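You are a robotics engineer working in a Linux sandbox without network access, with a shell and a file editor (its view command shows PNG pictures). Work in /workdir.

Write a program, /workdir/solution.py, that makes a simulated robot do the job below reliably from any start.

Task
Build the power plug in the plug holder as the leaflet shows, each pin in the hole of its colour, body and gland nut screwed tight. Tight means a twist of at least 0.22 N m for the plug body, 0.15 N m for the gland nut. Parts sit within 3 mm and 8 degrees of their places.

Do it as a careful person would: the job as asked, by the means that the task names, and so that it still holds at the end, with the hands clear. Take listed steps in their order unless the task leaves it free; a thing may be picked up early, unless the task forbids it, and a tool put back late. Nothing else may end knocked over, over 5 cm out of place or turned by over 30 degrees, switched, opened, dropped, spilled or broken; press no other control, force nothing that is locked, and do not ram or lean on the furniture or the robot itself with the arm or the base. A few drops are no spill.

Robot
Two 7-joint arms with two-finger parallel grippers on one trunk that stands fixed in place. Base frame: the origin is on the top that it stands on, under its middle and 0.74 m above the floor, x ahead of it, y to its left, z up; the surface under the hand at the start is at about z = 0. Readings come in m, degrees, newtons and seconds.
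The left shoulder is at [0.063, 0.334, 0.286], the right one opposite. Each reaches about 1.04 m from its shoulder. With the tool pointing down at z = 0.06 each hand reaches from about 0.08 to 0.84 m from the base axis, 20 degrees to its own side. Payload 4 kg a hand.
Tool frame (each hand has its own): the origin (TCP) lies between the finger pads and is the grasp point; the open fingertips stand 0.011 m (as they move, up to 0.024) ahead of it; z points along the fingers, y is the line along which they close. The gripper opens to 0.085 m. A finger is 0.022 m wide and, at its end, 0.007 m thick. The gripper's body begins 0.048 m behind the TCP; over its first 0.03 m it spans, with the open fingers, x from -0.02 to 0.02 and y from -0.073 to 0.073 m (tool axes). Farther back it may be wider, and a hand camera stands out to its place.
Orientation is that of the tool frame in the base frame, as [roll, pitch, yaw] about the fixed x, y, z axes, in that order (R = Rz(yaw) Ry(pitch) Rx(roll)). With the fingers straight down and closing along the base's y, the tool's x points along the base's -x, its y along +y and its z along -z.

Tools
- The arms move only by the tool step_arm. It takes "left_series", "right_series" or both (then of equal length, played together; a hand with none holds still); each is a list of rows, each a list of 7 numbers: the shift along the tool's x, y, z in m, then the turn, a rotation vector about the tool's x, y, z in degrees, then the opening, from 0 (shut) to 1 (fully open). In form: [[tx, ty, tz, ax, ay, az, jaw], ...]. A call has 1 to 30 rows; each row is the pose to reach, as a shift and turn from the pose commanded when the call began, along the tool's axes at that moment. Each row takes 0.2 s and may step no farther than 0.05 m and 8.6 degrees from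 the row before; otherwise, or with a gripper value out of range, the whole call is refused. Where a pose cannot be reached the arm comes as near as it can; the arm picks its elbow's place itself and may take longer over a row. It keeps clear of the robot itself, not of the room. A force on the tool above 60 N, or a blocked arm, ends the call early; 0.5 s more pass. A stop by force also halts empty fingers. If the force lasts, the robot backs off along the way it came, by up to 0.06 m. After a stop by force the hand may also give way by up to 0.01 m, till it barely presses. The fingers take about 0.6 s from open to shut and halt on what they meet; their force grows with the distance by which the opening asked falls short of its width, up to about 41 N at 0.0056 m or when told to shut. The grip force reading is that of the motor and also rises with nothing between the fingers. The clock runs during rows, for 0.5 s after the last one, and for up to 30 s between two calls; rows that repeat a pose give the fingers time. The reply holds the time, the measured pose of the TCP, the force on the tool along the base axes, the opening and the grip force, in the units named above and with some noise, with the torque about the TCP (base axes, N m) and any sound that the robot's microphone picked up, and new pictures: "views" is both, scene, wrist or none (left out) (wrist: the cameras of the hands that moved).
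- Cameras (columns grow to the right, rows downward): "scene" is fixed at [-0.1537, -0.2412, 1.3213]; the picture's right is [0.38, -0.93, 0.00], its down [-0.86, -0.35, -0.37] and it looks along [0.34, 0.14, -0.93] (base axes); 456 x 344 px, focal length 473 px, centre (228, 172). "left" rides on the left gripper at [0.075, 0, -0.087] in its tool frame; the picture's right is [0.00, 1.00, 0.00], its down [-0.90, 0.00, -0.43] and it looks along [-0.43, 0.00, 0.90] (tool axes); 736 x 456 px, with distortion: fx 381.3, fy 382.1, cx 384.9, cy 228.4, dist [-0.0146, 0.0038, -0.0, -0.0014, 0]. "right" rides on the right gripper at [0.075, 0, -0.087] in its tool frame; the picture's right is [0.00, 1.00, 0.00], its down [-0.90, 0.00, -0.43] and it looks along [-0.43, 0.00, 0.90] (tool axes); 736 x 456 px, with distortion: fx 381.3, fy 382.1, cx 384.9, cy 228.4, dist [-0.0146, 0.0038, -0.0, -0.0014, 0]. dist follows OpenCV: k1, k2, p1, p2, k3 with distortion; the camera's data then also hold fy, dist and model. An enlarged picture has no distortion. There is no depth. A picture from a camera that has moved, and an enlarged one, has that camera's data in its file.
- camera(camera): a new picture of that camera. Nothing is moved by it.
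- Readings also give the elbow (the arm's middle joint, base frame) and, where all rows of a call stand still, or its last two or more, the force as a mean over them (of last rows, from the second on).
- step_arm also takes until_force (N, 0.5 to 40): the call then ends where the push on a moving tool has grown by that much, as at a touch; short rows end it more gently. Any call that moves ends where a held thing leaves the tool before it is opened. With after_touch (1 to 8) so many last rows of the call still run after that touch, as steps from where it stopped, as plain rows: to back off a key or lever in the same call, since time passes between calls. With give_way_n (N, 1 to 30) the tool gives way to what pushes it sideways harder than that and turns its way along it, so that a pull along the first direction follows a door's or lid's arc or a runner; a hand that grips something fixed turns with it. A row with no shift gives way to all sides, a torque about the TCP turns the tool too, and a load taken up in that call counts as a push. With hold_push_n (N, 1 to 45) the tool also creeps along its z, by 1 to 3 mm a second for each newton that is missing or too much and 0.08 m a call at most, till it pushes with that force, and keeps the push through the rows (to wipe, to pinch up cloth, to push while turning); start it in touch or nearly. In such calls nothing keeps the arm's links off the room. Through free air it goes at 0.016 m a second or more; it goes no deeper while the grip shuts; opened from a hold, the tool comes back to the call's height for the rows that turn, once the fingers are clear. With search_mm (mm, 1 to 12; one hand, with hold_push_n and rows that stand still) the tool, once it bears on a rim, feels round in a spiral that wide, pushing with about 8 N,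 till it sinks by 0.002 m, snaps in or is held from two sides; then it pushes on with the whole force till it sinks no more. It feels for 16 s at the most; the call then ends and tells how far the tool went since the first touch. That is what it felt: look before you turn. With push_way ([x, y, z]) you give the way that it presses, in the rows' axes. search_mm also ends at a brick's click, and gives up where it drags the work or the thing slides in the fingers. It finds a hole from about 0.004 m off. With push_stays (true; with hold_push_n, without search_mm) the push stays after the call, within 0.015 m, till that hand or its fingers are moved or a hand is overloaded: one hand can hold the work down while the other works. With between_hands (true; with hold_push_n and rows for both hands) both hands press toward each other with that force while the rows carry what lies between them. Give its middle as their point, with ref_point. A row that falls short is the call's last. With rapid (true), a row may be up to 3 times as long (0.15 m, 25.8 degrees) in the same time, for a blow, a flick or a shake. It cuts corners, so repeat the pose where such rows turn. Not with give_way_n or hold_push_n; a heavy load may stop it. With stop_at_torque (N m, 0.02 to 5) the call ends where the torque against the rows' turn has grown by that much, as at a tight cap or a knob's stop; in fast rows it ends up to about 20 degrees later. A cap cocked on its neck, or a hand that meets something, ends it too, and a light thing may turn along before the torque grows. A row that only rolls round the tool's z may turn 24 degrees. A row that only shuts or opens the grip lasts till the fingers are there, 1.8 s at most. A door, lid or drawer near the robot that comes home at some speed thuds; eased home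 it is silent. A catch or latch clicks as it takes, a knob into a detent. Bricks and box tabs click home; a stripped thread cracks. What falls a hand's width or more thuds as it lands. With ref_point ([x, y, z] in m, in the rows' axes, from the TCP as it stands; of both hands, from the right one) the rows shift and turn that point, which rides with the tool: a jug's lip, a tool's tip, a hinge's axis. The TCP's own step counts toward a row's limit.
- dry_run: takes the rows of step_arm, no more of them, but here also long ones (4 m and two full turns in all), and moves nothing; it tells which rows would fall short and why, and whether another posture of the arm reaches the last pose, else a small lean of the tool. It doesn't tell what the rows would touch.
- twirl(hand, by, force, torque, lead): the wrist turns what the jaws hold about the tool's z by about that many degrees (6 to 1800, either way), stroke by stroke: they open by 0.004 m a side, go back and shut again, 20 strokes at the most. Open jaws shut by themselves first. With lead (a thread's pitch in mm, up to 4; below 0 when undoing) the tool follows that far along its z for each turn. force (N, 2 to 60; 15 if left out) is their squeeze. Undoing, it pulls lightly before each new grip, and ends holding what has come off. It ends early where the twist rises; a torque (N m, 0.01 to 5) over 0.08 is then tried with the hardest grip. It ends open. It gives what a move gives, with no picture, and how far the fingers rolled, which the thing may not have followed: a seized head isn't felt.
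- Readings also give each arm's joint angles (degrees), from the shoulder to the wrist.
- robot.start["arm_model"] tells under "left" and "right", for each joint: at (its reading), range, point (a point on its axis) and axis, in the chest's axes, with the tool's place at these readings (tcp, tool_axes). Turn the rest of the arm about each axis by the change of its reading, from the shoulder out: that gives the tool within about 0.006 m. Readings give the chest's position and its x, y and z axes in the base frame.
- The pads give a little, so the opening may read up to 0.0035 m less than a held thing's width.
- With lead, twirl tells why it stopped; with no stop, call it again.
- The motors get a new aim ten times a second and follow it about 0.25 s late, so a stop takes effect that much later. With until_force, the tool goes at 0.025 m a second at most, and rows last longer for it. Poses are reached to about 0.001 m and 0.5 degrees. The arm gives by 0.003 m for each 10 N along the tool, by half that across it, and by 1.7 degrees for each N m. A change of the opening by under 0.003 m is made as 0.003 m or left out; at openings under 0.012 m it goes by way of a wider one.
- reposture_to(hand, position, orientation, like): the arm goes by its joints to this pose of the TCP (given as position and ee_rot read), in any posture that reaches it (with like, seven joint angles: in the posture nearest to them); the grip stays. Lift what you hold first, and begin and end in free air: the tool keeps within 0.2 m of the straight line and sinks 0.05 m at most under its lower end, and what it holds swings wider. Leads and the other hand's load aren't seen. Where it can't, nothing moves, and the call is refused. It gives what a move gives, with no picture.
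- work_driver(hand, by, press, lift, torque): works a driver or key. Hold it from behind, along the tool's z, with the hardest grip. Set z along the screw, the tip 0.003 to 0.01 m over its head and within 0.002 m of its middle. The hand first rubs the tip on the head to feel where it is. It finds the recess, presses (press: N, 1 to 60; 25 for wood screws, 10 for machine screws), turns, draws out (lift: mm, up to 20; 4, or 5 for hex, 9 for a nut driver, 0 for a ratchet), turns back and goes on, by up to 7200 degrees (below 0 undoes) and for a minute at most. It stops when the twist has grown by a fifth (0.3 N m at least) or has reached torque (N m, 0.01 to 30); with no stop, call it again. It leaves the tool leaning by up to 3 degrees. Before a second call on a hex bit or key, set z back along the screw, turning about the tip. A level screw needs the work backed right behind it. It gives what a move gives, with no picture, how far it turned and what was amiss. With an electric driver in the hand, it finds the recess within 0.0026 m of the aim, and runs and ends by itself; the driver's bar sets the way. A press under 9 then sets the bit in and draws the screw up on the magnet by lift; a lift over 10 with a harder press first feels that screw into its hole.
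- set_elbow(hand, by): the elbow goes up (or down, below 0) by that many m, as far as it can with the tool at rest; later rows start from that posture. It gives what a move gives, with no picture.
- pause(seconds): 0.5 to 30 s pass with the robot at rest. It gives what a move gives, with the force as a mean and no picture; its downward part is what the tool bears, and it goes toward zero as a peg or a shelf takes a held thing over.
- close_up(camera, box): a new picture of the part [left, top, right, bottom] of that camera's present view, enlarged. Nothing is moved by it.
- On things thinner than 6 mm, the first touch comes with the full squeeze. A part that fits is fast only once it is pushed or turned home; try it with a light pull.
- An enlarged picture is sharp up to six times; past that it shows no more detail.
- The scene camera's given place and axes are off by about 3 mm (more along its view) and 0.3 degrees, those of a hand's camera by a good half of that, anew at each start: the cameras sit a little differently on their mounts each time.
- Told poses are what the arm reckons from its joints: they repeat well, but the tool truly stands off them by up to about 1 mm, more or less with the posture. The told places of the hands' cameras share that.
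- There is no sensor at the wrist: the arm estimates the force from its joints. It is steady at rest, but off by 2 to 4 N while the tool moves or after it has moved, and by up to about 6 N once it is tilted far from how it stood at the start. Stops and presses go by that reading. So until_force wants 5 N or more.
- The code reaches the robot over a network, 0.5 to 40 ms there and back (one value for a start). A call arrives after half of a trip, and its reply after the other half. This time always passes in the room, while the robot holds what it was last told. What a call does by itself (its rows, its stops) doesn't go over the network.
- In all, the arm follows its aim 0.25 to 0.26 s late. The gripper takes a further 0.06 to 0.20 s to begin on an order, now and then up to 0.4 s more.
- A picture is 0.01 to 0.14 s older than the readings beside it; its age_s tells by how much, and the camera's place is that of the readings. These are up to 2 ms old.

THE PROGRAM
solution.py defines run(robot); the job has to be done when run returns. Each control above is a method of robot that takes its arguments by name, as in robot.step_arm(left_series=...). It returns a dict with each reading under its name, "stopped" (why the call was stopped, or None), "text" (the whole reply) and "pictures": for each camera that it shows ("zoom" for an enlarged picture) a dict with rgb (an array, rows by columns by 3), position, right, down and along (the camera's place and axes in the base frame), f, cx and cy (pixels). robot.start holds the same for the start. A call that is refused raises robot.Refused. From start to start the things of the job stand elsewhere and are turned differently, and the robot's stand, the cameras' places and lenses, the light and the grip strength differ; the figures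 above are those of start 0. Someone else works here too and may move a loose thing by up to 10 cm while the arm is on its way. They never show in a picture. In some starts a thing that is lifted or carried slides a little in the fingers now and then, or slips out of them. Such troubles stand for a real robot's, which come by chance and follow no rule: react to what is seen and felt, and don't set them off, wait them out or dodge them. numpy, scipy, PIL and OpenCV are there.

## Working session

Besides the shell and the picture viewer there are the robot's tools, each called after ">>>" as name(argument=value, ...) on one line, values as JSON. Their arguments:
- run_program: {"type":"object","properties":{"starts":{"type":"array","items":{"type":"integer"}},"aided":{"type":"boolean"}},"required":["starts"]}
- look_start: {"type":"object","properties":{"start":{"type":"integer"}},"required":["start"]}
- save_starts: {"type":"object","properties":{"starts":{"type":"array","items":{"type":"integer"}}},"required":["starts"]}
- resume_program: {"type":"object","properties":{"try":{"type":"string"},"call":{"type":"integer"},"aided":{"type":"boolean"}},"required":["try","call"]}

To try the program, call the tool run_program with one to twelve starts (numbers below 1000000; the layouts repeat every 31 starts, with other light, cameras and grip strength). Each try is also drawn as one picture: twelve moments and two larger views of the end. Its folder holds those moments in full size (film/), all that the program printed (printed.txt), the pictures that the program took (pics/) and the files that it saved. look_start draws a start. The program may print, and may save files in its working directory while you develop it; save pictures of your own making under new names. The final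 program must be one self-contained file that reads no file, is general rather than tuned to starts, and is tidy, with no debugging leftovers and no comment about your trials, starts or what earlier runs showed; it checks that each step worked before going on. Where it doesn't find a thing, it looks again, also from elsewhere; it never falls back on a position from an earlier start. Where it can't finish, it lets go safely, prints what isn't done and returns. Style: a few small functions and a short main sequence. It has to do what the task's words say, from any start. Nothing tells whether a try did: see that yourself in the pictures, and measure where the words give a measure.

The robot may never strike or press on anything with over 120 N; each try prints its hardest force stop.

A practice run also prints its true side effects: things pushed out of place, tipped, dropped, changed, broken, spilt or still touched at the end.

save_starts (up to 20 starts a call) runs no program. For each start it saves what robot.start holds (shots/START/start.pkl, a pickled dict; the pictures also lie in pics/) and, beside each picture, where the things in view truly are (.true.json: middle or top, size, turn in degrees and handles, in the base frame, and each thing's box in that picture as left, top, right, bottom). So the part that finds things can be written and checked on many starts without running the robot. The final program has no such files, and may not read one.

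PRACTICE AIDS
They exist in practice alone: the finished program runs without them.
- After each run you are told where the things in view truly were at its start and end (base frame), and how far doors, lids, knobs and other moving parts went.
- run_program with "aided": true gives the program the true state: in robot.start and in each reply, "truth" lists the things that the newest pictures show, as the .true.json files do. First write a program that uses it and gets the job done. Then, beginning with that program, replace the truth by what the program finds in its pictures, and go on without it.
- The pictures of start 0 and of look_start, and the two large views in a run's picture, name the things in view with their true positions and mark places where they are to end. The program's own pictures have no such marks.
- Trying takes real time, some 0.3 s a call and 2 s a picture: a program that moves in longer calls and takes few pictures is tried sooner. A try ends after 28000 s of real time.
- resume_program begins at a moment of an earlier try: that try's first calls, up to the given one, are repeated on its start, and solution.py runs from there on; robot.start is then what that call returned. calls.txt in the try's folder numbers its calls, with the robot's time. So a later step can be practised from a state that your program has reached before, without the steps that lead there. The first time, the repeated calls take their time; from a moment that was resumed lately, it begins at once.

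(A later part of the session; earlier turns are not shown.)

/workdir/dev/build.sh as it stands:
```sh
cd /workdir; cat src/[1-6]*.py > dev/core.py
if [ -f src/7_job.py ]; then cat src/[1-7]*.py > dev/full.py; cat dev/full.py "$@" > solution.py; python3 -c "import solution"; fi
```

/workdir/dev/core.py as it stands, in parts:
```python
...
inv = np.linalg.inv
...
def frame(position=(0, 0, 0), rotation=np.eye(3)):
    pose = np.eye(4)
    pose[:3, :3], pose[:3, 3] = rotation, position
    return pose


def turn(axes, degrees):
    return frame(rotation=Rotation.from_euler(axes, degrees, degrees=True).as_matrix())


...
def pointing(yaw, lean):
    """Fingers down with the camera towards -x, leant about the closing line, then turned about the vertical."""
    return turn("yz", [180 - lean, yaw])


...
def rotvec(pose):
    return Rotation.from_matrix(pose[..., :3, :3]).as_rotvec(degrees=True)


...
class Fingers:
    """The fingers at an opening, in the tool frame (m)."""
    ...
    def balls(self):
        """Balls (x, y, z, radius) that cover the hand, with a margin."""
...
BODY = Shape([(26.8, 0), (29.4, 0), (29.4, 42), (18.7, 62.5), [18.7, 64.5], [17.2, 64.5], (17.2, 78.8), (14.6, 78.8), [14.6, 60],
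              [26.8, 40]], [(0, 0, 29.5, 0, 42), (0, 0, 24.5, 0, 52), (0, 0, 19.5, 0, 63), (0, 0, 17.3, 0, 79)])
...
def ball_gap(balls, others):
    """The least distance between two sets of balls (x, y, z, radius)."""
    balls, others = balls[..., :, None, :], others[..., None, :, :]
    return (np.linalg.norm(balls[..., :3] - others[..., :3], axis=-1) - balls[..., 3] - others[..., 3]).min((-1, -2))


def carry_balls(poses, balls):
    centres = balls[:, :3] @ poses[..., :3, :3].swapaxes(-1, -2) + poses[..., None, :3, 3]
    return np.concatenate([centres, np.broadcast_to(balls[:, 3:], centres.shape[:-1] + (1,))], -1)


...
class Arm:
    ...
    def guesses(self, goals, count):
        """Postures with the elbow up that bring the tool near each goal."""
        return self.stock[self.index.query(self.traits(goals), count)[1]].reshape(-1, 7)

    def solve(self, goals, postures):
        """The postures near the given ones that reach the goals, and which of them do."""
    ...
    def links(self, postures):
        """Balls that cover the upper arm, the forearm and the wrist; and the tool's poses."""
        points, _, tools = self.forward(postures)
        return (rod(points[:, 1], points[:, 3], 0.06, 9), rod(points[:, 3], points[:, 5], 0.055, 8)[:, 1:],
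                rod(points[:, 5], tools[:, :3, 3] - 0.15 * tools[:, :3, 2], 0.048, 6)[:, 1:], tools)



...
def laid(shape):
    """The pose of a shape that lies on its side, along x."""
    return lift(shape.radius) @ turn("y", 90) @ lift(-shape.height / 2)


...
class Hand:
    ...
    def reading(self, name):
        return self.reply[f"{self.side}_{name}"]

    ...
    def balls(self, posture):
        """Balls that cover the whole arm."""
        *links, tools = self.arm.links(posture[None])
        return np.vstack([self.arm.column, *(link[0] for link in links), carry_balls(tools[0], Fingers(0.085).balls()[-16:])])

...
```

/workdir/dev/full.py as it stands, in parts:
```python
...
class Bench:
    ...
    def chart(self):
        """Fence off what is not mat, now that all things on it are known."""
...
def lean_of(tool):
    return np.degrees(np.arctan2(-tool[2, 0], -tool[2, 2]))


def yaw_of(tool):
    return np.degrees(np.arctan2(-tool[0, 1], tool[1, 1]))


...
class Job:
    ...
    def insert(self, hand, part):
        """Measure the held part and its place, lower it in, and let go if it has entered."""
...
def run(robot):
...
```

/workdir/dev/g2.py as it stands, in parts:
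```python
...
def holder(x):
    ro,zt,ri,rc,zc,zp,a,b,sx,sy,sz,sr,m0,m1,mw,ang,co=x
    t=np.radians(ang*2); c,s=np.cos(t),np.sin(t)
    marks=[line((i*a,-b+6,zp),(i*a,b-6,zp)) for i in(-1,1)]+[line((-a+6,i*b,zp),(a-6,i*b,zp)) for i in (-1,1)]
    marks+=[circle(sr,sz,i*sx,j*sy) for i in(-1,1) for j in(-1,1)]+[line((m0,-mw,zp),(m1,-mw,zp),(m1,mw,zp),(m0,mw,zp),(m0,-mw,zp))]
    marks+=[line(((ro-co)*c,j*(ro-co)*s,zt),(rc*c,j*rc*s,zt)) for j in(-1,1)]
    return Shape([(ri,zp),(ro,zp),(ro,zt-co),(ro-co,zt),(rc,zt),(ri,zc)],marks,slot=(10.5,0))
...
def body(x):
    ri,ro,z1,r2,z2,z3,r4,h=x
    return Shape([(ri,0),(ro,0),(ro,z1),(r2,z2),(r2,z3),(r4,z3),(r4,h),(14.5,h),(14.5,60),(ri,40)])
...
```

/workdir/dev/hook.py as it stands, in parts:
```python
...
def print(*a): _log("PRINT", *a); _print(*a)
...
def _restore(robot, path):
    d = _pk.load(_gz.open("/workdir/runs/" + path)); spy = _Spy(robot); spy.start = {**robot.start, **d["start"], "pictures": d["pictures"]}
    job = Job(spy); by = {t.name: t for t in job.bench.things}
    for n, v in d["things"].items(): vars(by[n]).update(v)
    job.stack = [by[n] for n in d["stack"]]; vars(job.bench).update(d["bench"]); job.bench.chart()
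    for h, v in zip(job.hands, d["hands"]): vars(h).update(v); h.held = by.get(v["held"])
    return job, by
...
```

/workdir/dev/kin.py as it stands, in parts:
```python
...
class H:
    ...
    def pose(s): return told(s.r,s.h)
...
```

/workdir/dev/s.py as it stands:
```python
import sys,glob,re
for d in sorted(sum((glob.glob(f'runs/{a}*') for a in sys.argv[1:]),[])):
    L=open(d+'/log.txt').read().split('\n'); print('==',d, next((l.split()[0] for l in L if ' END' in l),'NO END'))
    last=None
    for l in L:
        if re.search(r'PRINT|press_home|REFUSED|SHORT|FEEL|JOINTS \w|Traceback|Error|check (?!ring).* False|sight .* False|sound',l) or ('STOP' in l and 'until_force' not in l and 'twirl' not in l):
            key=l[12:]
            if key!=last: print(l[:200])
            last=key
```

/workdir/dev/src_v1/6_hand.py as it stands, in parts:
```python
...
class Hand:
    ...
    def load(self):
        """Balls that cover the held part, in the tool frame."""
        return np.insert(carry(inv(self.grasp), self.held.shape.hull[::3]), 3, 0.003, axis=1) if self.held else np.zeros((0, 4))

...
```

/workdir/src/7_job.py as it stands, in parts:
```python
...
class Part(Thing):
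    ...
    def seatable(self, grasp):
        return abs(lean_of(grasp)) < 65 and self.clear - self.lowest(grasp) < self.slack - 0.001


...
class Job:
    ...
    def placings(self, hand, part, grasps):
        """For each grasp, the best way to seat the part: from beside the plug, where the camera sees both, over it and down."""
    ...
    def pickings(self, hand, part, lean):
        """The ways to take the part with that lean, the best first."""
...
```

```bash
cd /workdir && python3 dev/s.py 047 | grep -v "no room\|neither\|can't be found\|doesn't show on" | cut -c1-260; echo; for s in 11 14 17; do echo == $s; grep -A16 -m1 "left the tool" runs/047_start$s/log.txt | grep -v "travel" | cut -c1-200; done
```

```text
== runs/047_start11 1156.4
 118.3 #58  sight shell False o11 [0.13] [ 1.4  2.  -0.  -0.  -0.   2.2] [317.5 187.   31.6] yaw 79.6 tilt 0 true [409. 225.  32.] yaw 81 tilt 0 [0.1s]
 238.5 #145    step_arm STOP stopped in row 10 (right hand): the held thing left the tool [-0.4 -4.3  3.4] z 0.1508 []
 238.5 #145 PRINT Trying again: the brown pin slipped out of the fingers.
 704.3 #393 press_home True  ring [190. 174.  61.] yaw 173 tilt 0 [0.9s]
 731.4 #410    step_arm STOP stopped in row 3 (left hand): the held thing left the tool [-0.8 -0.2 -0.9] z 0.0955 []
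 731.4 #410 PRINT Trying again: the body slipped out of the fingers.
 755.5 #428 REFUSED left from [-30.6, 37.7, -0.3, 104.8, 4.9, 85.0, 3.6] [0.2389, 0.4636, 0.1607] to [-23.0, 38.0, -27.0, 95.0, -12.0, 96.0, 147.0] [0.322, 0.252, 0.241] other [48.0, -27.0, -43.0, 49.
 755.5 #428    travel left JOINTS body 1.4s [-31.  38.  -0. 105.   5.  85.   4.] off [  -9.   26.   14. -146.]
 755.5 #428 PRINT Trying again: reposture_to was refused: it found no way there; nothing moved.
 755.5 #428 REFUSED left from [-30.6, 37.7, -0.3, 104.8, 4.9, 85.0, 3.6] [0.2389, 0.4636, 0.1607] to [-38.0, 41.0, -30.0, 107.0, -11.0, 80.0, 147.0] [0.298, 0.284, 0.181] other [48.0, -27.0, -43.0, 49
 755.5 #428    travel left JOINTS body 0.0s [-31.  38.  -0. 105.   5.  85.   4.] off [   7.   30.   16. -143.]
 755.5 #428 PRINT Trying again: reposture_to was refused: it found no way there; nothing moved.
 768.2 #433    travel left JOINTS body 12.7s [  94.   53.   32.   78.   -2.  104. -151.] off [-0. -0.  0. -0.]
== runs/047_start12 932.2
 428.0 #247 sight retainer False o64 [0.09] [ 7.1  1.6  0.  -0.   0.  -0.8] [241.9 147.9   5.9] yaw 1.3 tilt 0 true [205. 219.   6.] yaw 144 tilt 0 [0.1s]
 541.1 #323 press_home True  ring [190. -25.  61.] yaw -78 tilt 0 [1.1s]
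 590.5 #348    step_arm STOP stopped in row 2 (right hand): it sank and bears again, or is held from two sides [-2.7 -1.2  1.7] z 0.1095 []
 590.5 #348    FEEL [ -1.4   0.4 -26.9] ["right joints allow a turn about the tool's z of: [360.0, -120.0]", 'the right tool went since the first touch: [-0.0013, 0.0004, -0.026]', 'stopped in row 2 (
 720.8 #392    travel right JOINTS cage 10.9s [ 60.   7.  -1. 122.   0.  51.  43.] off [-1. -1.  0. -1.]
== runs/047_start13 880.3
 505.5 #316 press_home True  ring [240.  75.  61.] yaw 169 tilt 0 [0.9s]
 721.5 #410    FEEL [ -2.   -0.9 -13.7] ["left joints allow a turn about the tool's z of: [270.0, -170.0]", 'the left tool went since the first touch: [-0.0015, -0.0015, 0.0001]']
== runs/047_start14 2808.9
 308.8 #180    step_arm STOP stopped in row 2 (left hand): the held thing left the tool [-1.2  2.2  1.6] z 0.1327 []
 308.8 #180 PRINT Trying again: the black pin slipped out of the fingers.
2794.7 #1257 PRINT Not done: black pin, grey pin, blue pin, retainer, ring, body, cage, grommet, nut, because the black pin could not be built in.
== runs/047_start15 930.5
 133.8 #70     step_arm STOP stopped in row 2 (right hand): it sank and bears again, or is held from two sides [0.  0.5 0.3] z 0.06 []
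 133.8 #70     FEEL [  0.   -0.6 -21.6] ["right joints allow a turn about the tool's z of: [180.0, -240.0]", 'the right tool went since the first touch: [0.0003, -0.0004, -0.0211]', 'stopped in row 2 
 437.9 #263    travel right JOINTS retainer 11.0s [  95.   34.    2.  101.   43.   42. -101.] off [ 0.  0. -0.  0.]
 505.8 #316 press_home True  ring [241. 225.  61.] yaw 92 tilt 0 [0.9s]
 572.5 #343    step_arm STOP stopped in row 2 (left hand): it sank and bears again, or is held from two sides [-3.2 -0.5  4.1] z 0.1079 []
 572.5 #343    FEEL [ -0.3  -4.8 -27.8] ["left joints allow a turn about the tool's z of: [160.0, -360.0]", 'the left tool went since the first touch: [0.0, -0.0045, -0.002]', 'stopped in row 2 (left 
== runs/047_start16 748.6
 396.1 #269 press_home True  ring [289.  75.  61.] yaw 38 tilt 0 [0.9s]
== runs/047_start17 2081.0
 238.6 #139    step_arm STOP stopped in row 13 (left hand): the held thing left the tool [0.  2.8 0.5] z 0.1887 []
 238.6 #139 PRINT Trying again: the brown pin slipped out of the fingers.
2066.4 #933 PRINT Not done: brown pin, black pin, grey pin, blue pin, retainer, ring, body, cage, grommet, nut, because the brown pin could not be built in.
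== runs/047_start18 845.5
 383.9 #257    travel left JOINTS ring 7.5s [ 58.  11.  -0. 131.  -1.  38. -89.] off [-1. -0. -0.  0.]
 463.9 #309 press_home True  ring [241. 125.  61.] yaw 124 tilt 0 [0.9s]
== runs/047_start19 855.4
 488.9 #307 press_home True  ring [240.  24.  61.] yaw 90 tilt 0 [0.9s]
 525.0 #333    step_arm STOP stopped in row 3 (right hand): the held thing left the tool [-0.2  1.4 -1.2] z 0.0989 []
 525.0 #333 PRINT Trying again: the body slipped out of the fingers.
 836.0 #540 PRINT Not done: body, cage, grommet, nut, because the body could not be built in.
== runs/047_start20 804.8
 442.7 #289 press_home True  ring [240. 124.  61.] yaw -23 tilt 0 [0.9s]
== runs/047_start6 155.7
 141.7 #69  PRINT Not done: shell, carrier, green pin, brown pin, black pin, grey pin, blue pin, retainer, ring, body, cage, grommet, nut, because the shell could not be built in.
== runs/047_start7 931.4
 368.6 #239 REFUSED right from [73.9, 39.6, -4.7, 14.6, -0.2, 72.9, 19.9] [0.2402, 0.4174, 0.6083] to [74.0, 0.0, -4.0, 16.0, -2.0, 72.0, 20.0] [0.136, 0.057, 1.02] other [48.0, -27.0, -43.0, 50.0, 72
 368.6 #239    travel right JOINTS retainer 3.8s [74. 40. -5. 15. -0. 73. 20.] off [-10.  -5. -18.  92.]
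 368.6 #239 PRINT Trying again: reposture_to was refused: it found no way there; nothing moved.
 378.1 #243    travel right JOINTS retainer 9.5s [ 68.  32.   5.  99. -16.  38.  43.] off [-2. -3.  3. -2.]
 465.8 #309 press_home True  ring [240. 224.  61.] yaw 64 tilt 0 [0.9s]

== 11
 238.5 #145    step_arm STOP stopped in row 10 (right hand): the held thing left the tool [-0.4 -4.3  3.4] z 0.1508 []
 238.5 #145 PRINT Trying again: the brown pin slipped out of the fingers.
 245.2 #149 search 1 brown pin [221.  82.   7.] tilt 90;  [[0.8, 0.9, 3.4], [2.7, -1.7, -4.3]] [0.4s]
 245.2 #149 plan brown pin None [0.0s]
 245.2 #149 PRINT Trying again: there is no room to take the brown pin.
== 14
 308.8 #180    step_arm STOP stopped in row 2 (left hand): the held thing left the tool [-1.2  2.2  1.6] z 0.1327 []
 308.8 #180 PRINT Trying again: the black pin slipped out of the fingers.
 452.4 #245 search 11 black pin [ 533. -191.    7.] tilt 90;  [[1.2, -0.7, -1.7], [-1.5, 1.0, 0.8]] [10.5s]
 452.4 #245 plan black pin None [0.0s]
 452.4 #245 PRINT Trying again: there is no room to take the black pin.
== 17
 238.6 #139    step_arm STOP stopped in row 13 (left hand): the held thing left the tool [0.  2.8 0.5] z 0.1887 []
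 238.6 #139 PRINT Trying again: the brown pin slipped out of the fingers.
 244.2 #143 search 1 brown pin [220.   2.   7.] tilt 90;  [[-0.7, 1.7, 0.1], [-0.5, -2.0, -1.8]] [0.3s]
 244.2 #143 plan brown pin None [0.0s]
 244.2 #143 PRINT Trying again: there is no room to take the brown pin.
```

```bash
cd /workdir && grep -A22 -m1 "left the tool" runs/047_start19/log.txt | cut -c1-220; echo; tail -n +8 runs/047_start6/log.txt | head -18 | cut -c1-200
```

```text
 525.0 #333    step_arm STOP stopped in row 3 (right hand): the held thing left the tool [-0.2  1.4 -1.2] z 0.0989 []
 525.0 #333 PRINT Trying again: the body slipped out of the fingers.
 553.6 #344    travel left JOINTS  28.6s [ 114.   -6.   -8.  102.   20.   97. -122.] off [ 2.  2.  0. -0.]
 554.7 #346 search 1 body [ 76. 120.  29.] tilt 90;  [[-0.3, 0.2, 2.2], [1.5, -0.6, -2.4]] [2.5s]
 554.7 #346 plan body right lean 0 yaw -150 cost 0.28 at [ 86.15 126.03  40.65] [1.3s]
 583.2 #357    travel right JOINTS  28.5s [ 88.  28.   2.  96.  -1.  55. -55.] off [-1. -2.  1. -1.]
 584.3 #359 sight body True o84 [0.47, 0.18] [-0.6  0.8 -0.7  0.5 17.5 -0. ] [ 77.2 119.9  30.1] yaw -150.6 tilt 107 true [ 76. 120.  29.] yaw 91 tilt 109 [0.2s]
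 584.3 #359 plan body right lean 0 yaw -150 cost 0.05 at [ 86.72 125.3   44.76] [1.3s]
 586.5 #360    travel right glide  2.2s [ 88.  27.   2.  96.  -1.  57. -56.] off [-1. -2.  1. -1.]
 587.5 #362 sight body True o85 [0.5, 0.19] [-0.1 -0.   0.1 -0.   1.1 -0. ] [ 77.1 119.8  30.2] yaw -150.5 tilt 109 true [ 76. 120.  29.] yaw 91 tilt 109 [0.2s]
 589.7 #365 sight body True o86 [0.57] [ 0.5  0.1  0.3  0.  -0.1 -0. ] [ 77.  119.7  29.7] yaw -150.5 tilt 109 true [ 76. 120.  29.] yaw 91 tilt 109 [0.1s]
 598.7 #370    travel right glide body 1.3s [ 76.  42.  -5.  96. -12.  54. -41.] off [ 3.  5. -4.  3.]
 601.9 #371    step_arm STOP stopped in row 12 (right hand): until_force [-0.9  1.2  0.2] z 0.041 []
 601.9 #371    let_go body part at [146.6 -94.8 -37.9 -24.2  87.5  23.2] [-0.9  1.2  0.2]
 604.4 #373 set_down  [0.2s]
 604.4 #373 plan body right lean 0 yaw -150 cost 0.54 at [ 69.96 105.75  40.65] [1.4s]
 608.3 #375    travel right glide  3.9s [ 88.  26.  -0. 101.  -0.  54. -58.] off [-3. -4.  2. -2.]
 609.4 #377 sight body True o87 [0.72, 0.26] [-0.8  5.6  0.1 -0.1  0.2  0. ] [62.7 95.1 30.3] yaw -150.1 tilt 90 true [62. 95. 30.] yaw -150 tilt 90 [0.1s]
 611.7 #380 sight body True o88 [0.62] [ 0.1  0.   0.2  0.1 -0.  -0. ] [62.5 95.1 30.2] yaw -150.2 tilt 90 true [62. 95. 30.] yaw -150 tilt 90 [0.1s]
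 620.4 #385    travel right glide body 1.5s [ 82.  36.  -1. 106.   0.  38. -54.] off [-1. -1.  0. -0.]
 623.6 #386    step_arm STOP stopped in row 12 (right hand): until_force [-2.1 -0.4  0.5] z 0.0414 []
 623.6 #386    let_go body part at [106.2 -95.1 -38.6 -24.2  87.3  22.9] [-2.1 -0.4  0.5]
 626.1 #388 set_down  [0.2s]

  85.0 #39  read_rack o8 [0.66] [-1.8  0.6 -0.3 -0.  -0.1  0. ] [('green', -148), ('brown', -34), ('black', -186), ('grey ', -72), ('blue ', -110)] [0.4s]
  85.0 #39  STATE build_in shell
  85.0 #39  plan shell right lean 15 yaw -51 cost 0.35 at [294.57 228.84  53.26] [2.8s]
 108.6 #48     travel right JOINTS  23.6s [ 69.  57. -17.  43.  26.  92.  48.] off [ 0.  0. -0.  0.]
 109.6 #50  sight shell True o9 [0.56, 0.67, 0.63, 0.63] [-0.1  0.2 -0.2  0.1 -0.   1.5] [296.8 229.3  31. ] yaw -168.5 tilt 0 true [295. 230.  32.] yaw -169 tilt 0 [1.6s]
 109.6 #50  plan shell right lean 15 yaw -244 cost 0.34 at [295.95 230.92  52.21] [2.8s]
 120.2 #52     travel right glide  10.6s [  66.   40.   12.   77.  -25.   58. -108.] off [-1. -1.  0. -0.]
 121.2 #54  sight shell True o10 [0.69, 0.72, 0.66, 0.71] [-0.  -0.   0.  -0.1 -0.  -0. ] [295.4 231.8  31.5] yaw -168.7 tilt 0 true [295. 230.  32.] yaw -169 tilt 0 [1.5s]
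 124.8 #57  sight shell True o11 [0.75] [-0.   0.1  0.   0.  -0.  -0. ] [295.4 231.6  31.5] yaw -168.8 tilt 0 true [295. 230.  32.] yaw -169 tilt 0 [0.1s]
 133.8 #62     travel right glide shell 2.5s [  90.   41.   17.   90.  -28.   40. -133.] off [ 4.  7. -7.  5.]
 134.8 #64  sight_held shell o12 [0.71, 0.71, 0.7, 0.68, 0.7] [-0.  -0.   0.2 -0.2  0.1  0. ] right lean 15 yaw -255 cost 1.50 at [136.41 226.02  63.96] 0.0588 [0.3s]
 134.8 #65  sight_stack o13 [0.6] [-2.8 -0.7 -0.9 -0.1  0.  -0.1] [0.1s]
 139.1 #67     let_go shell part at [-0.3 -0.6  0.7  0.1 -0.1  0.2] [-2.1 -1.3  6.2]
 141.7 #69  insert o14 [0.62] [ 0. -0. -0. -0.  0. -0.] [0.4s]
 141.7 #69  check TROUBLE neither hand has room there 
 141.7 #69  PRINT Trying again: neither hand has room there.
 141.7 #69  check TROUBLE neither hand has room there 
 141.7 #69  PRINT Trying again: neither hand has room there.
```

```bash
cd /workdir && for n in "shell" "carrier" "pin" "retainer" "body" "cage" "grommet" "nut"; do echo -n "$n: "; grep -h "check .*$n True" runs/04[67]*/log.txt | sed 's/.*True o[0-9]* \[\([0-9.]*\),.*/\1/' | sort -n | awk '{a[NR]=$1} END{print NR, a[1],a[2],a[3],a[4], "med", a[int(NR/2)]}'; done; grep -h "check brown" runs/047_start11/log.txt | cut -c1-200; grep -h "check .*pin TROUBLE" runs/047_start1[47]/log.txt | cut -c1-140; grep "search" runs/047_start14/log.txt | cut -c1-70 | head -8; ls runs/047_start14/pics | grep -v zoom | grep png | head -24 | tr '\n' ' '
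```

```text
shell: 17 0.47 0.49 0.5 0.5 med 0.53
carrier: 17 0.78 0.79 0.83 0.84 med 0.85
pin: 78 0.19 0.68 0.68 0.68 med 0.78
retainer: 15 0.72 0.75 0.76 0.76 med 0.79
body: 28 0.53 0.55 0.56 0.58 med 0.66
cage: 14 0.33 0.33 0.34 0.35 med 0.37
grommet: 14 0.62 0.64 0.65 0.68 med 0.7
nut: 28 0.83 0.84 0.84 0.84 med 0.87
 413.5 #224 check brown pin True o51 [0.19, 0.18, 0.12] [ 0.3  0.7 -0.5 -0.9  0.9 -0. ] [-0.3  0.1 -0.5 -0.9  0.9 -0. ] true [221.  80.   9.] yaw 80 tilt 81 [0.5s]
  75.5 #37  search 5 holder [289.  74.  17.] tilt 0; rack [ 278. -260.
 452.4 #245 search 11 black pin [ 533. -191.    7.] tilt 90;  [[1.2, -
 618.4 #316 search 11 black pin [ 561. -287.    7.] tilt 90;  [[1.2, -
 785.5 #387 search 11 black pin [562. 307.   7.] tilt 90;  [[1.2, -0.7
 951.1 #459 search TROUBLE the black pin can't be found o81 [0.76] [ 0
1122.0 #534 search 11 black pin [ 534. -191.    7.] tilt 90;  [[1.2, -
1286.4 #605 search 11 black pin [ 561. -287.    7.] tilt 90;  [[1.2, -
1451.1 #676 search TROUBLE the black pin can't be found o116 [0.74] [-
000_left.png 000_right.png 000_scene.png 003_left.png 007_right.png 017_right.png 022_right.png 027_right.png 032_right.png 048_left.png 1009_right.png 1021_left.png 1033_right.png 1040_right.png 1043_right.png 1047_right.png 1052_right.png 1056_right.png 1067_left.png 1070_left.png 1073_left.png 1085_right.png 1098_left.png 1110_right.png 
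```

View /workdir/runs/047_start14/film.png

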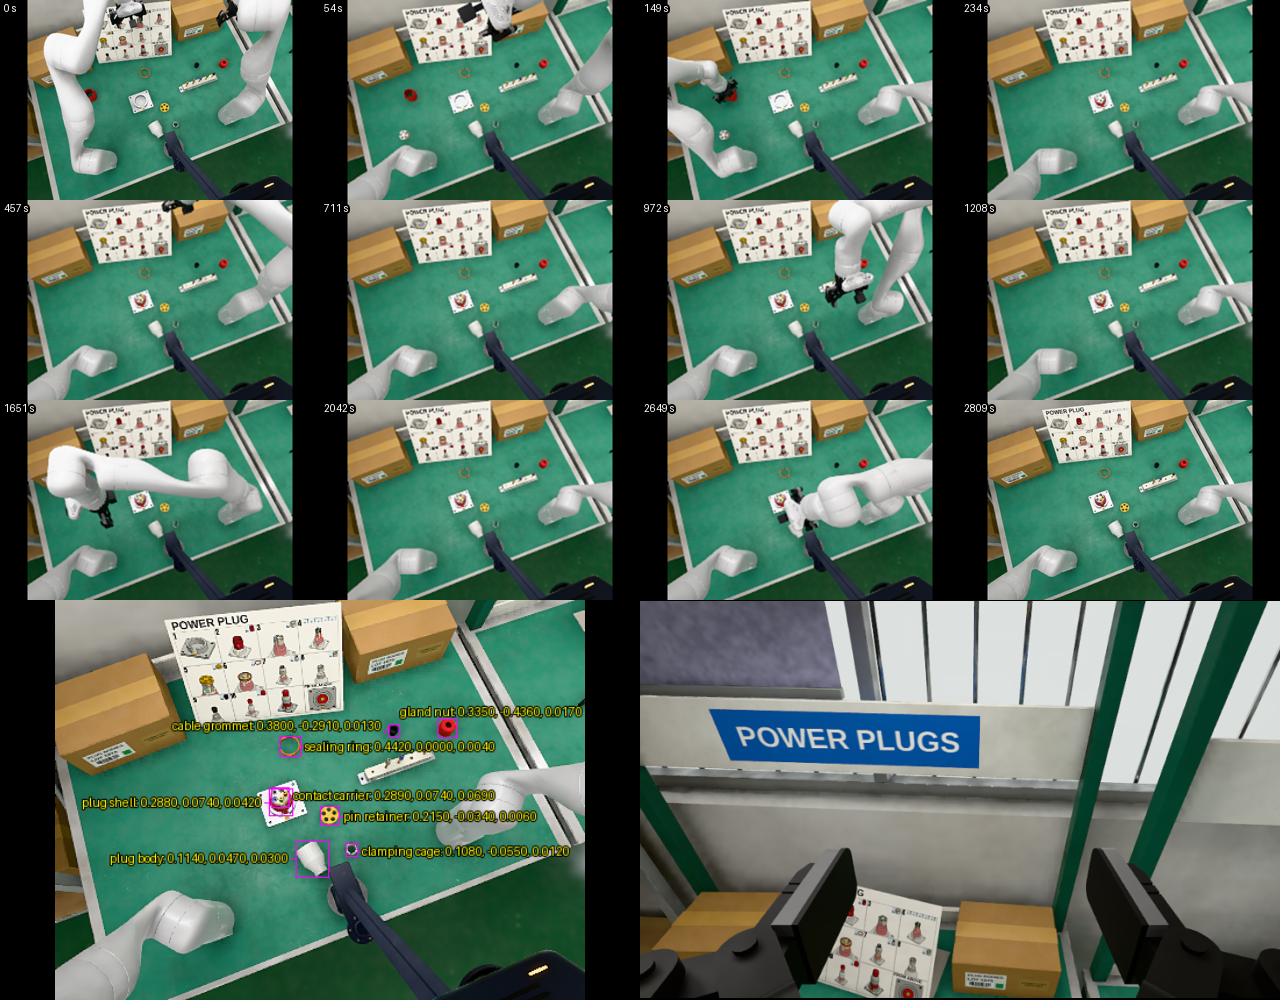

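```bash
cd /workdir && ls runs/047_start14/pics | grep -v zoom | grep png | sort -n | sed -n 9,16p | tr '\n' ' '; grep -B6 -m1 "left the tool" runs/047_start14/log.txt | cut -c1-200; f=$(ls runs/047_start14/pics | grep -v zoom | grep png | sort -n | sed -n 11p); cp runs/047_start14/pics/$f dev/a.png
```

```text
032_right.png 048_left.png 217_left.png 220_left.png 225_left.png 229_left.png 233_left.png 238_left.png  294.3 #170 check brown pin True o45 [0.7, 0.71, 0.24] [-1.5  0.3 -6.3 -0.1  0.5  0. ] [-1.8  0.2  0.7 -0.1  0.8  0. ] true [286.  59.  63.] yaw -120 tilt 0 [0.5s]
 294.3 #170 STATE build_in black pin
 294.3 #170 plan black pin left lean -15 yaw -210 cost 0.14 at [ 280.92 -336.4    98.67] [0.8s]
 298.8 #171    travel left glide  4.5s [ 77.  50.  -1.  50.  12.  70. -51.] off [-0. -1.  1. -0.]
 299.9 #173 sight black pin True o46 [0.84] [-0.1  0.4 -0.3 -0.   0.  -0. ] [ 280.5 -335.7   47.6] yaw 0.1 tilt 0 true [ 280. -336.   48.] yaw -180 tilt 0 [0.1s]
 302.7 #176 sight black pin True o47 [0.76] [-0.   0.1 -0.3 -0.  -0.  -0. ] [ 280.4 -335.7   47.3] yaw 0.1 tilt 0 true [ 280. -336.   48.] yaw -180 tilt 0 [0.1s]
 308.8 #180    step_arm STOP stopped in row 2 (left hand): the held thing left the tool [-1.2  2.2  1.6] z 0.1327 []
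```

View /workdir/dev/a.png

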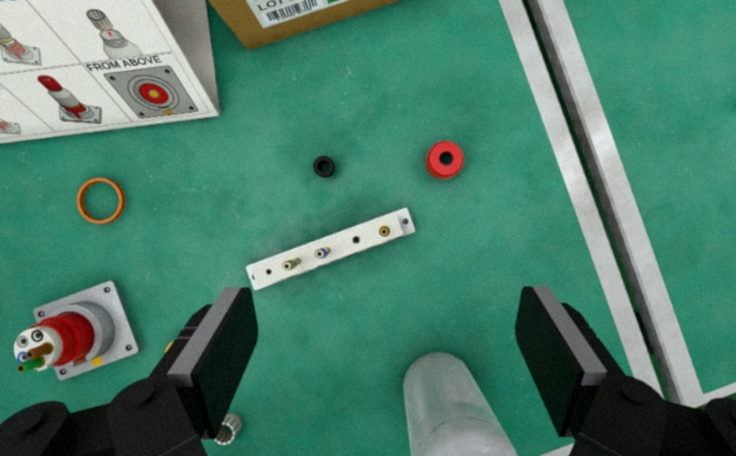

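```bash
cd /workdir && grep "plan body\|STATE build_in body" runs/047_start19/log.txt | cut -c1-120 | head -12; cat > dev/off.py <<'EOF'
import sys, gzip, pickle; sys.path.insert(0, '/workdir/dev')
from full import *
np.set_printoptions(suppress=True, linewidth=200, precision=2)
class R:
    class Refused(Exception): pass
def restore(run, call):
    d = pickle.load(gzip.open(f'/workdir/runs/{run}/st/{call}.pkl')); r = R()
    r.start = {**pickle.load(open(f'/workdir/shots/{int(run.split("start")[1]) % 31}/start.pkl', 'rb')), **d["start"]}
    job = Job(r); by = {t.name: t for t in job.bench.things}
    for n, v in d["things"].items(): vars(by[n]).update(v)
    job.stack = [by[n] for n in d["stack"]]; vars(job.bench).update(d["bench"]); job.bench.chart()
    for h, v in zip(job.hands, d["hands"]): vars(h).update(v); h.held = by.get(v["held"])
    return job, by
def say(w): return w and f"{w.hand.side} lean {lean_of(w.poses[0]):.0f} yaw {yaw_of(w.poses[0]):.0f} cost {w.cost:.2f} at {w.poses[0][:3,3]*1000}"
EOF
ls runs/047_start19/st runs/047_start6/st runs/047_start17/st runs/047_start11/st | tr '\n' ' '
```

```text
 488.9 #307 STATE build_in body
 488.9 #307 plan body right lean 15 yaw -172 cost 0.34 at [96.01 89.95 42.84] [1.9s]
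 510.6 #322 plan body right lean 0 yaw -150 cost 0.54 at [ 69.96 105.75  40.65] [1.5s]
 554.7 #346 plan body right lean 0 yaw -150 cost 0.28 at [ 86.15 126.03  40.65] [1.3s]
 584.3 #359 plan body right lean 0 yaw -150 cost 0.05 at [ 86.72 125.3   44.76] [1.3s]
 604.4 #373 plan body right lean 0 yaw -150 cost 0.54 at [ 69.96 105.75  40.65] [1.4s]
 626.1 #388 plan body right lean 0 yaw -150 cost 0.06 at [109.96 105.75  40.65] [1.7s]
 647.1 #403 plan body right lean 0 yaw -150 cost 0.06 at [109.96 105.75  40.65] [1.6s]
 667.8 #418 plan body right lean 0 yaw -150 cost 0.06 at [109.96 105.75  40.65] [1.6s]
 672.5 #422 plan body right lean 0 yaw -150 cost 0.05 at [105.72 103.06  44.8 ] [1.3s]
 692.8 #436 plan body right lean 0 yaw -150 cost 0.55 at [ 69.96 105.75  40.65] [1.3s]
 713.7 #451 plan body right lean 0 yaw -150 cost 0.07 at [109.96 105.75  40.65] [1.5s]
runs/047_start11/st: 112.pkl 134.pkl 224.pkl 261.pkl 283.pkl 321.pkl 364.pkl 393.pkl 42.pkl 476.pkl 506.pkl 538.pkl 86.pkl  runs/047_start17/st: 106.pkl 128.pkl 40.pkl 72.pkl  runs/047_start19/st: 127.pkl 150.pkl 172.pkl 195.pkl 217.pkl 249.pkl 278.pkl 307.pkl 40.pkl 72.pkl 97.pkl  runs/047_start6/st: 39.pkl 
```

View /workdir/runs/047_start6/film.png

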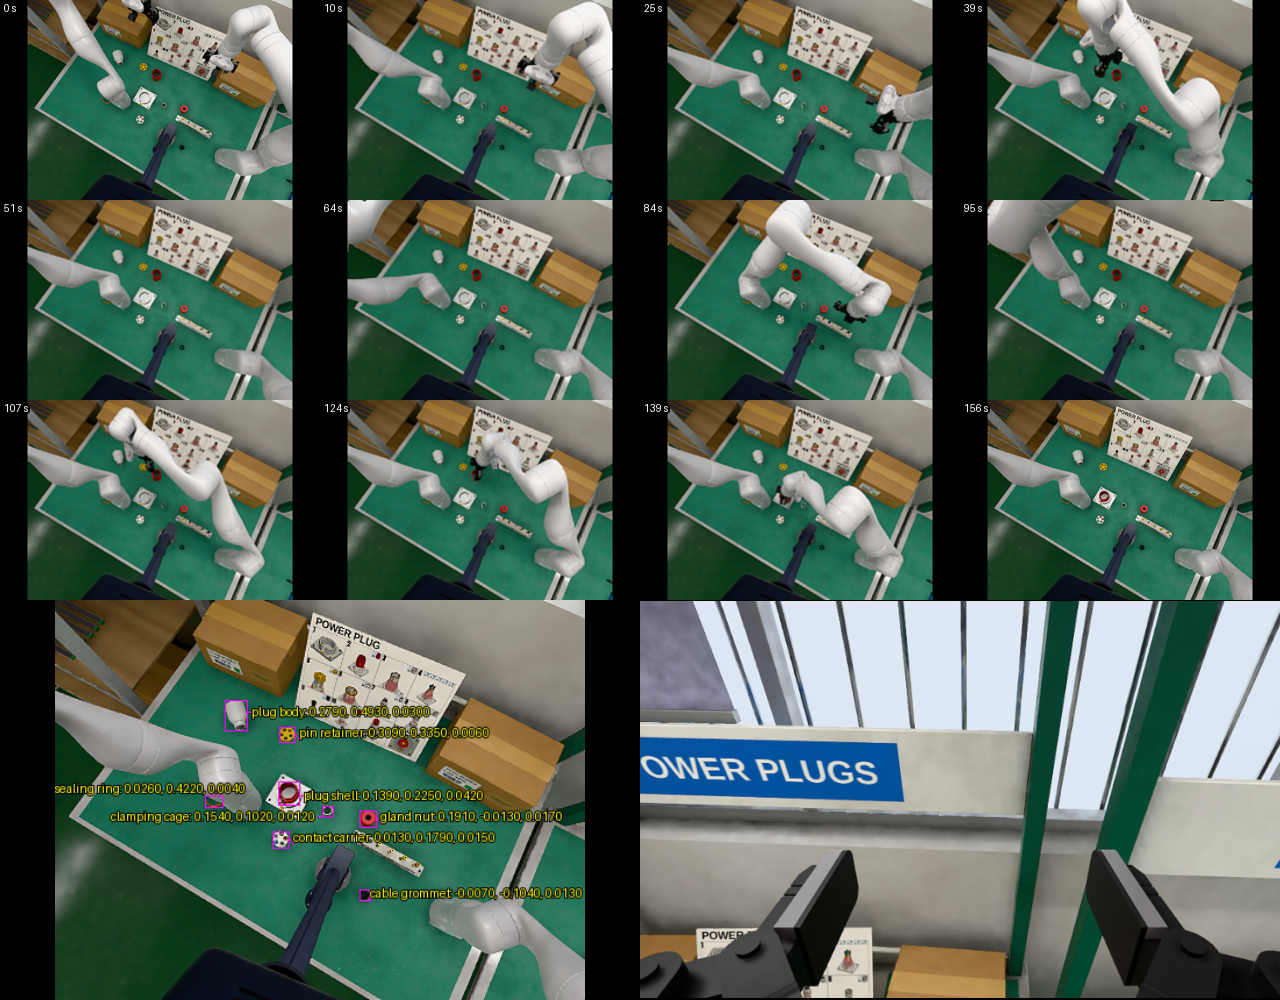

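```bash
cd /workdir && cat > dev/t7.py <<'EOF'
from off import *
job, by = restore('047_start6', 39); R_ = job.hands[1]; L_ = job.hands[0]
print(job.holder.pose[:3,3], L_.arm.base, L_.arm.points[1])
other = L_.balls(Hand.PARKED)
for z in (0.085, 0.115, 0.16, 0.2):
  out=[]
  for yaw in range(0, 360, 30):
    g = frame((*job.holder.pose[:2,3], z)) @ pointing(yaw, 0)
    q, good = R_.arm.solve(np.array([g]*5), R_.arm.guesses(g[None], 5))
    up, fore, wrist, tools = R_.arm.links(q); tool = carry_balls(tools, Fingers(0.075).balls())
    gs = np.c_[ball_gap(fore, other), ball_gap(wrist, other), ball_gap(tool, other)][good]
    out.append((yaw, (gs[gs.min(1).argmax()]*1000).round().astype(int).tolist() if len(gs) else None))
  print(z, out)
job, by = restore('047_start19', 307); body = by['body']
body.pose = frame((0.0625,0.0951,0)) @ turn('z', -150.1) @ laid(BODY)
for lean in job.LEANS:
    for h in job.hands:
        p = job.pickings(h, body, lean)
        if p: print(lean, say(p[0]), body.seatable(inv(body.pose) @ p[0].poses[0]), round(lean_of(inv(body.pose) @ p[0].poses[0])), say(job.placings(h, body, [inv(body.pose) @ p[0].poses[0]])[0]))
EOF
cd dev && python3 t7.py
```

```text
[ 0.14  0.22 -0.  ] [0.06 0.33 0.  ] [0.06 0.33 0.29]
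0.085 [(0, [47, 15, -2]), (30, [47, 15, 3]), (60, [47, 15, 10]), (90, [47, 15, 33]), (120, [47, 15, 33]), (150, [47, 15, 33]), (180, [47, 15, 19]), (210, [47, 15, 3]), (240, [47, 15, 6]), (270, [47, 15, -9]), (300, [47, 15, -24]), (330, [47, 15, -10])]
0.115 [(0, [65, 15, -14]), (30, [65, 15, 2]), (60, [65, 15, 10]), (90, [65, 15, 23]), (120, [65, 15, 23]), (150, [65, 15, 23]), (180, [65, 15, 19]), (210, [65, 15, 2]), (240, [65, 15, -5]), (270, [65, 15, -23]), (300, [65, 15, -25]), (330, [65, 15, -24])]
0.16 [(0, [84, 17, -16]), (30, [84, 17, 0]), (60, [84, 17, 6]), (90, [84, 17, 15]), (120, [84, 17, 15]), (150, [84, 17, 15]), (180, [84, 17, 14]), (210, [84, 17, 0]), (240, [84, 17, -6]), (270, [84, 17, -24]), (300, [84, 17, -36]), (330, [84, 17, -25])]
0.2 [(0, [103, 30, 1]), (30, [103, 30, -15]), (60, [103, 30, -8]), (90, [103, 30, 17]), (120, [103, 30, 20]), (150, [103, 30, 20]), (180, [103, 30, 1]), (210, [103, 30, -15]), (240, [103, 30, -8]), (270, [103, 30, -13]), (300, [103, 30, -42]), (330, [103, 30, -28])]
0 right lean 0 yaw -150 cost 0.93 at [ 72.47 100.83  40.65] False 90 None
-15 right lean -15 yaw 30 cost 0.34 at [70.9  99.93 42.84] False -105 None
15 right lean 15 yaw -150 cost 0.21 at [70.9  99.93 42.84] False 105 None
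-30 right lean -30 yaw 30 cost 0.30 at [ 75.51 102.58  43.58] False -120 None
30 right lean 30 yaw -150 cost 0.24 at [ 75.51 102.58  43.58] False 120 None
-45 right lean -45 yaw 30 cost 0.35 at [ 79.92 105.12  42.82] False -135 None
45 right lean 45 yaw -150 cost 0.29 at [ 79.92 105.12  42.82] False 135 None
-60 left lean -60 yaw 30 cost 1.07 at [ 83.81 107.35  40.6 ] False -150 None
-60 right lean -60 yaw 30 cost 1.14 at [ 83.81 107.35  40.6 ] False -150 None
```

```bash
cd /workdir && cat > dev/exp.py <<'EOF'
def run(robot):
    job, by = _restore(robot, "047_start6/st/39.pkl"); hand = job.hands[1]; hand.aim = hand.pose
    print(hand.reading("position"), hand.reading("joint angles"), job.hands[0].reading("joint angles"))
    for z in (0.115, 0.16, 0.2):
        for sign in (1, -1):
            yaws = [120 + sign * k * 15 for k in range(13)]
            poses = np.array([frame((0.139, 0.2, 0.2)) @ pointing(120, 0)] + [frame((0.139, 0.225, z)) @ pointing(y, 0) for y in yaws])
            rows = [[*c[:3, 3], *rotvec(c), 0.85] for c in inv(hand.aim) @ poses]
            r = robot.dry_run(right_series=rows)
            print(z, sign, r["text"][:420].replace("\n", " | "))
EOF
sh dev/build.sh dev/hook.py dev/exp.py
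```

```text
(no output)
```

>>> resume_program(try="047_start6", call=69)

```text
start 6: the program ran to its end; ended at 142 s after 6 calls; force stops 0; side effects: none; picture: runs/048_start6/film.png
truly, at the start (base frame, m): plug shell middle [0.295, 0.23, 0.032], turned -79.0 degrees; contact carrier middle [0.013, 0.179, 0.015], turned -38.0 degrees; pin retainer middle [0.309, 0.335, 0.006], turned 76.0 degrees; sealing ring middle [0.026, 0.422, 0.004], turned 175.0 degrees; clamping cage middle [0.154, 0.102, 0.012], turned 144.0 degrees; cable grommet middle [-0.007, -0.104, 0.013], turned 51.0 degrees; plug body middle [0.279, 0.493, 0.03], turned -133.0 degrees; gland nut middle [0.191, -0.013, 0.017], turned -152.0 degrees; leaflet middle [0.507, 0.154, 0.133], turned -86.0 degrees; parts carton middle [0.505, -0.24, 0.075], turned -92.0 degrees; parts carton middle [0.505, 0.56, 0.075], turned -87.0 degrees
truly, at the end (base frame, m): plug shell middle [0.139, 0.225, 0.042], turned -90.0 degrees; contact carrier middle [0.013, 0.179, 0.015], turned -38.0 degrees; pin retainer middle [0.309, 0.335, 0.006], turned 76.0 degrees; sealing ring middle [0.026, 0.422, 0.004], turned 175.0 degrees; clamping cage middle [0.154, 0.102, 0.012], turned 144.0 degrees; cable grommet middle [-0.007, -0.104, 0.013], turned 51.0 degrees; plug body middle [0.279, 0.493, 0.03], turned -133.0 degrees; leaflet middle [0.507, 0.154, 0.133], turned -86.0 degrees
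[0.139, 0.2268, 0.1066] [87.9, 38.1, 15.6, 95.5, -28.8, 37.1, -130.0] [47.9, -26.7, -43.8, 48.9, 73.4, 110.6, -31.6]
0.115 1 right hand would fall short: row 13, 14 (row 13: the arm would meet the other arm; short by 0.0 m and 16.0 degrees; no clear posture reaches the last pose from here; it does with the tool turned by [4.0, 14.0, 0.0] degrees about the base axes)
0.115 -1 right hand would fall short: row 7, 8, 9, 10, 11, 12, 13, 14 (row 7: the arm would meet the robot's body; short by 0.0 m and 15.0 degrees; no clear posture reaches the last pose from here; it does with the tool turned by [4.0, 14.0, 0.0] degrees about the base axes)
0.16 1 right hand would fall short: row 13, 14 (row 13: the arm would meet the other arm; short by 0.0 m and 15.0 degrees; no clear posture reaches the last pose from here; it does with the tool turned by [4.0, 14.0, 0.0] degrees about the base axes)
0.16 -1 right hand would fall short: row 7, 8, 9, 10, 11, 12, 13, 14 (row 7: the arm would meet the robot's body; short by 0.0 m and 16.0 degrees; no clear posture reaches the last pose from here; it does with the tool turned by [4.0, 14.0, 0.0] degrees about the base axes)
0.2 1 right hand would fall short: row 13, 14 (row 13: the arm would meet the other arm; short by 0.0 m and 9.0 degrees; no clear posture reaches the last pose from here; it does with the tool turned by [4.0, 14.0, 0.0] degrees about the base axes)
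0.2 -1 right hand would fall short: row 7, 8, 9, 10, 11, 12, 13, 14 (row 7: the arm would meet the robot's body; short by 0.0 m and 16.0 degrees; no clear posture reaches the last pose from here; it does with the tool turned by [4.0, 14.0, 0.0] degrees about the base axes)
```

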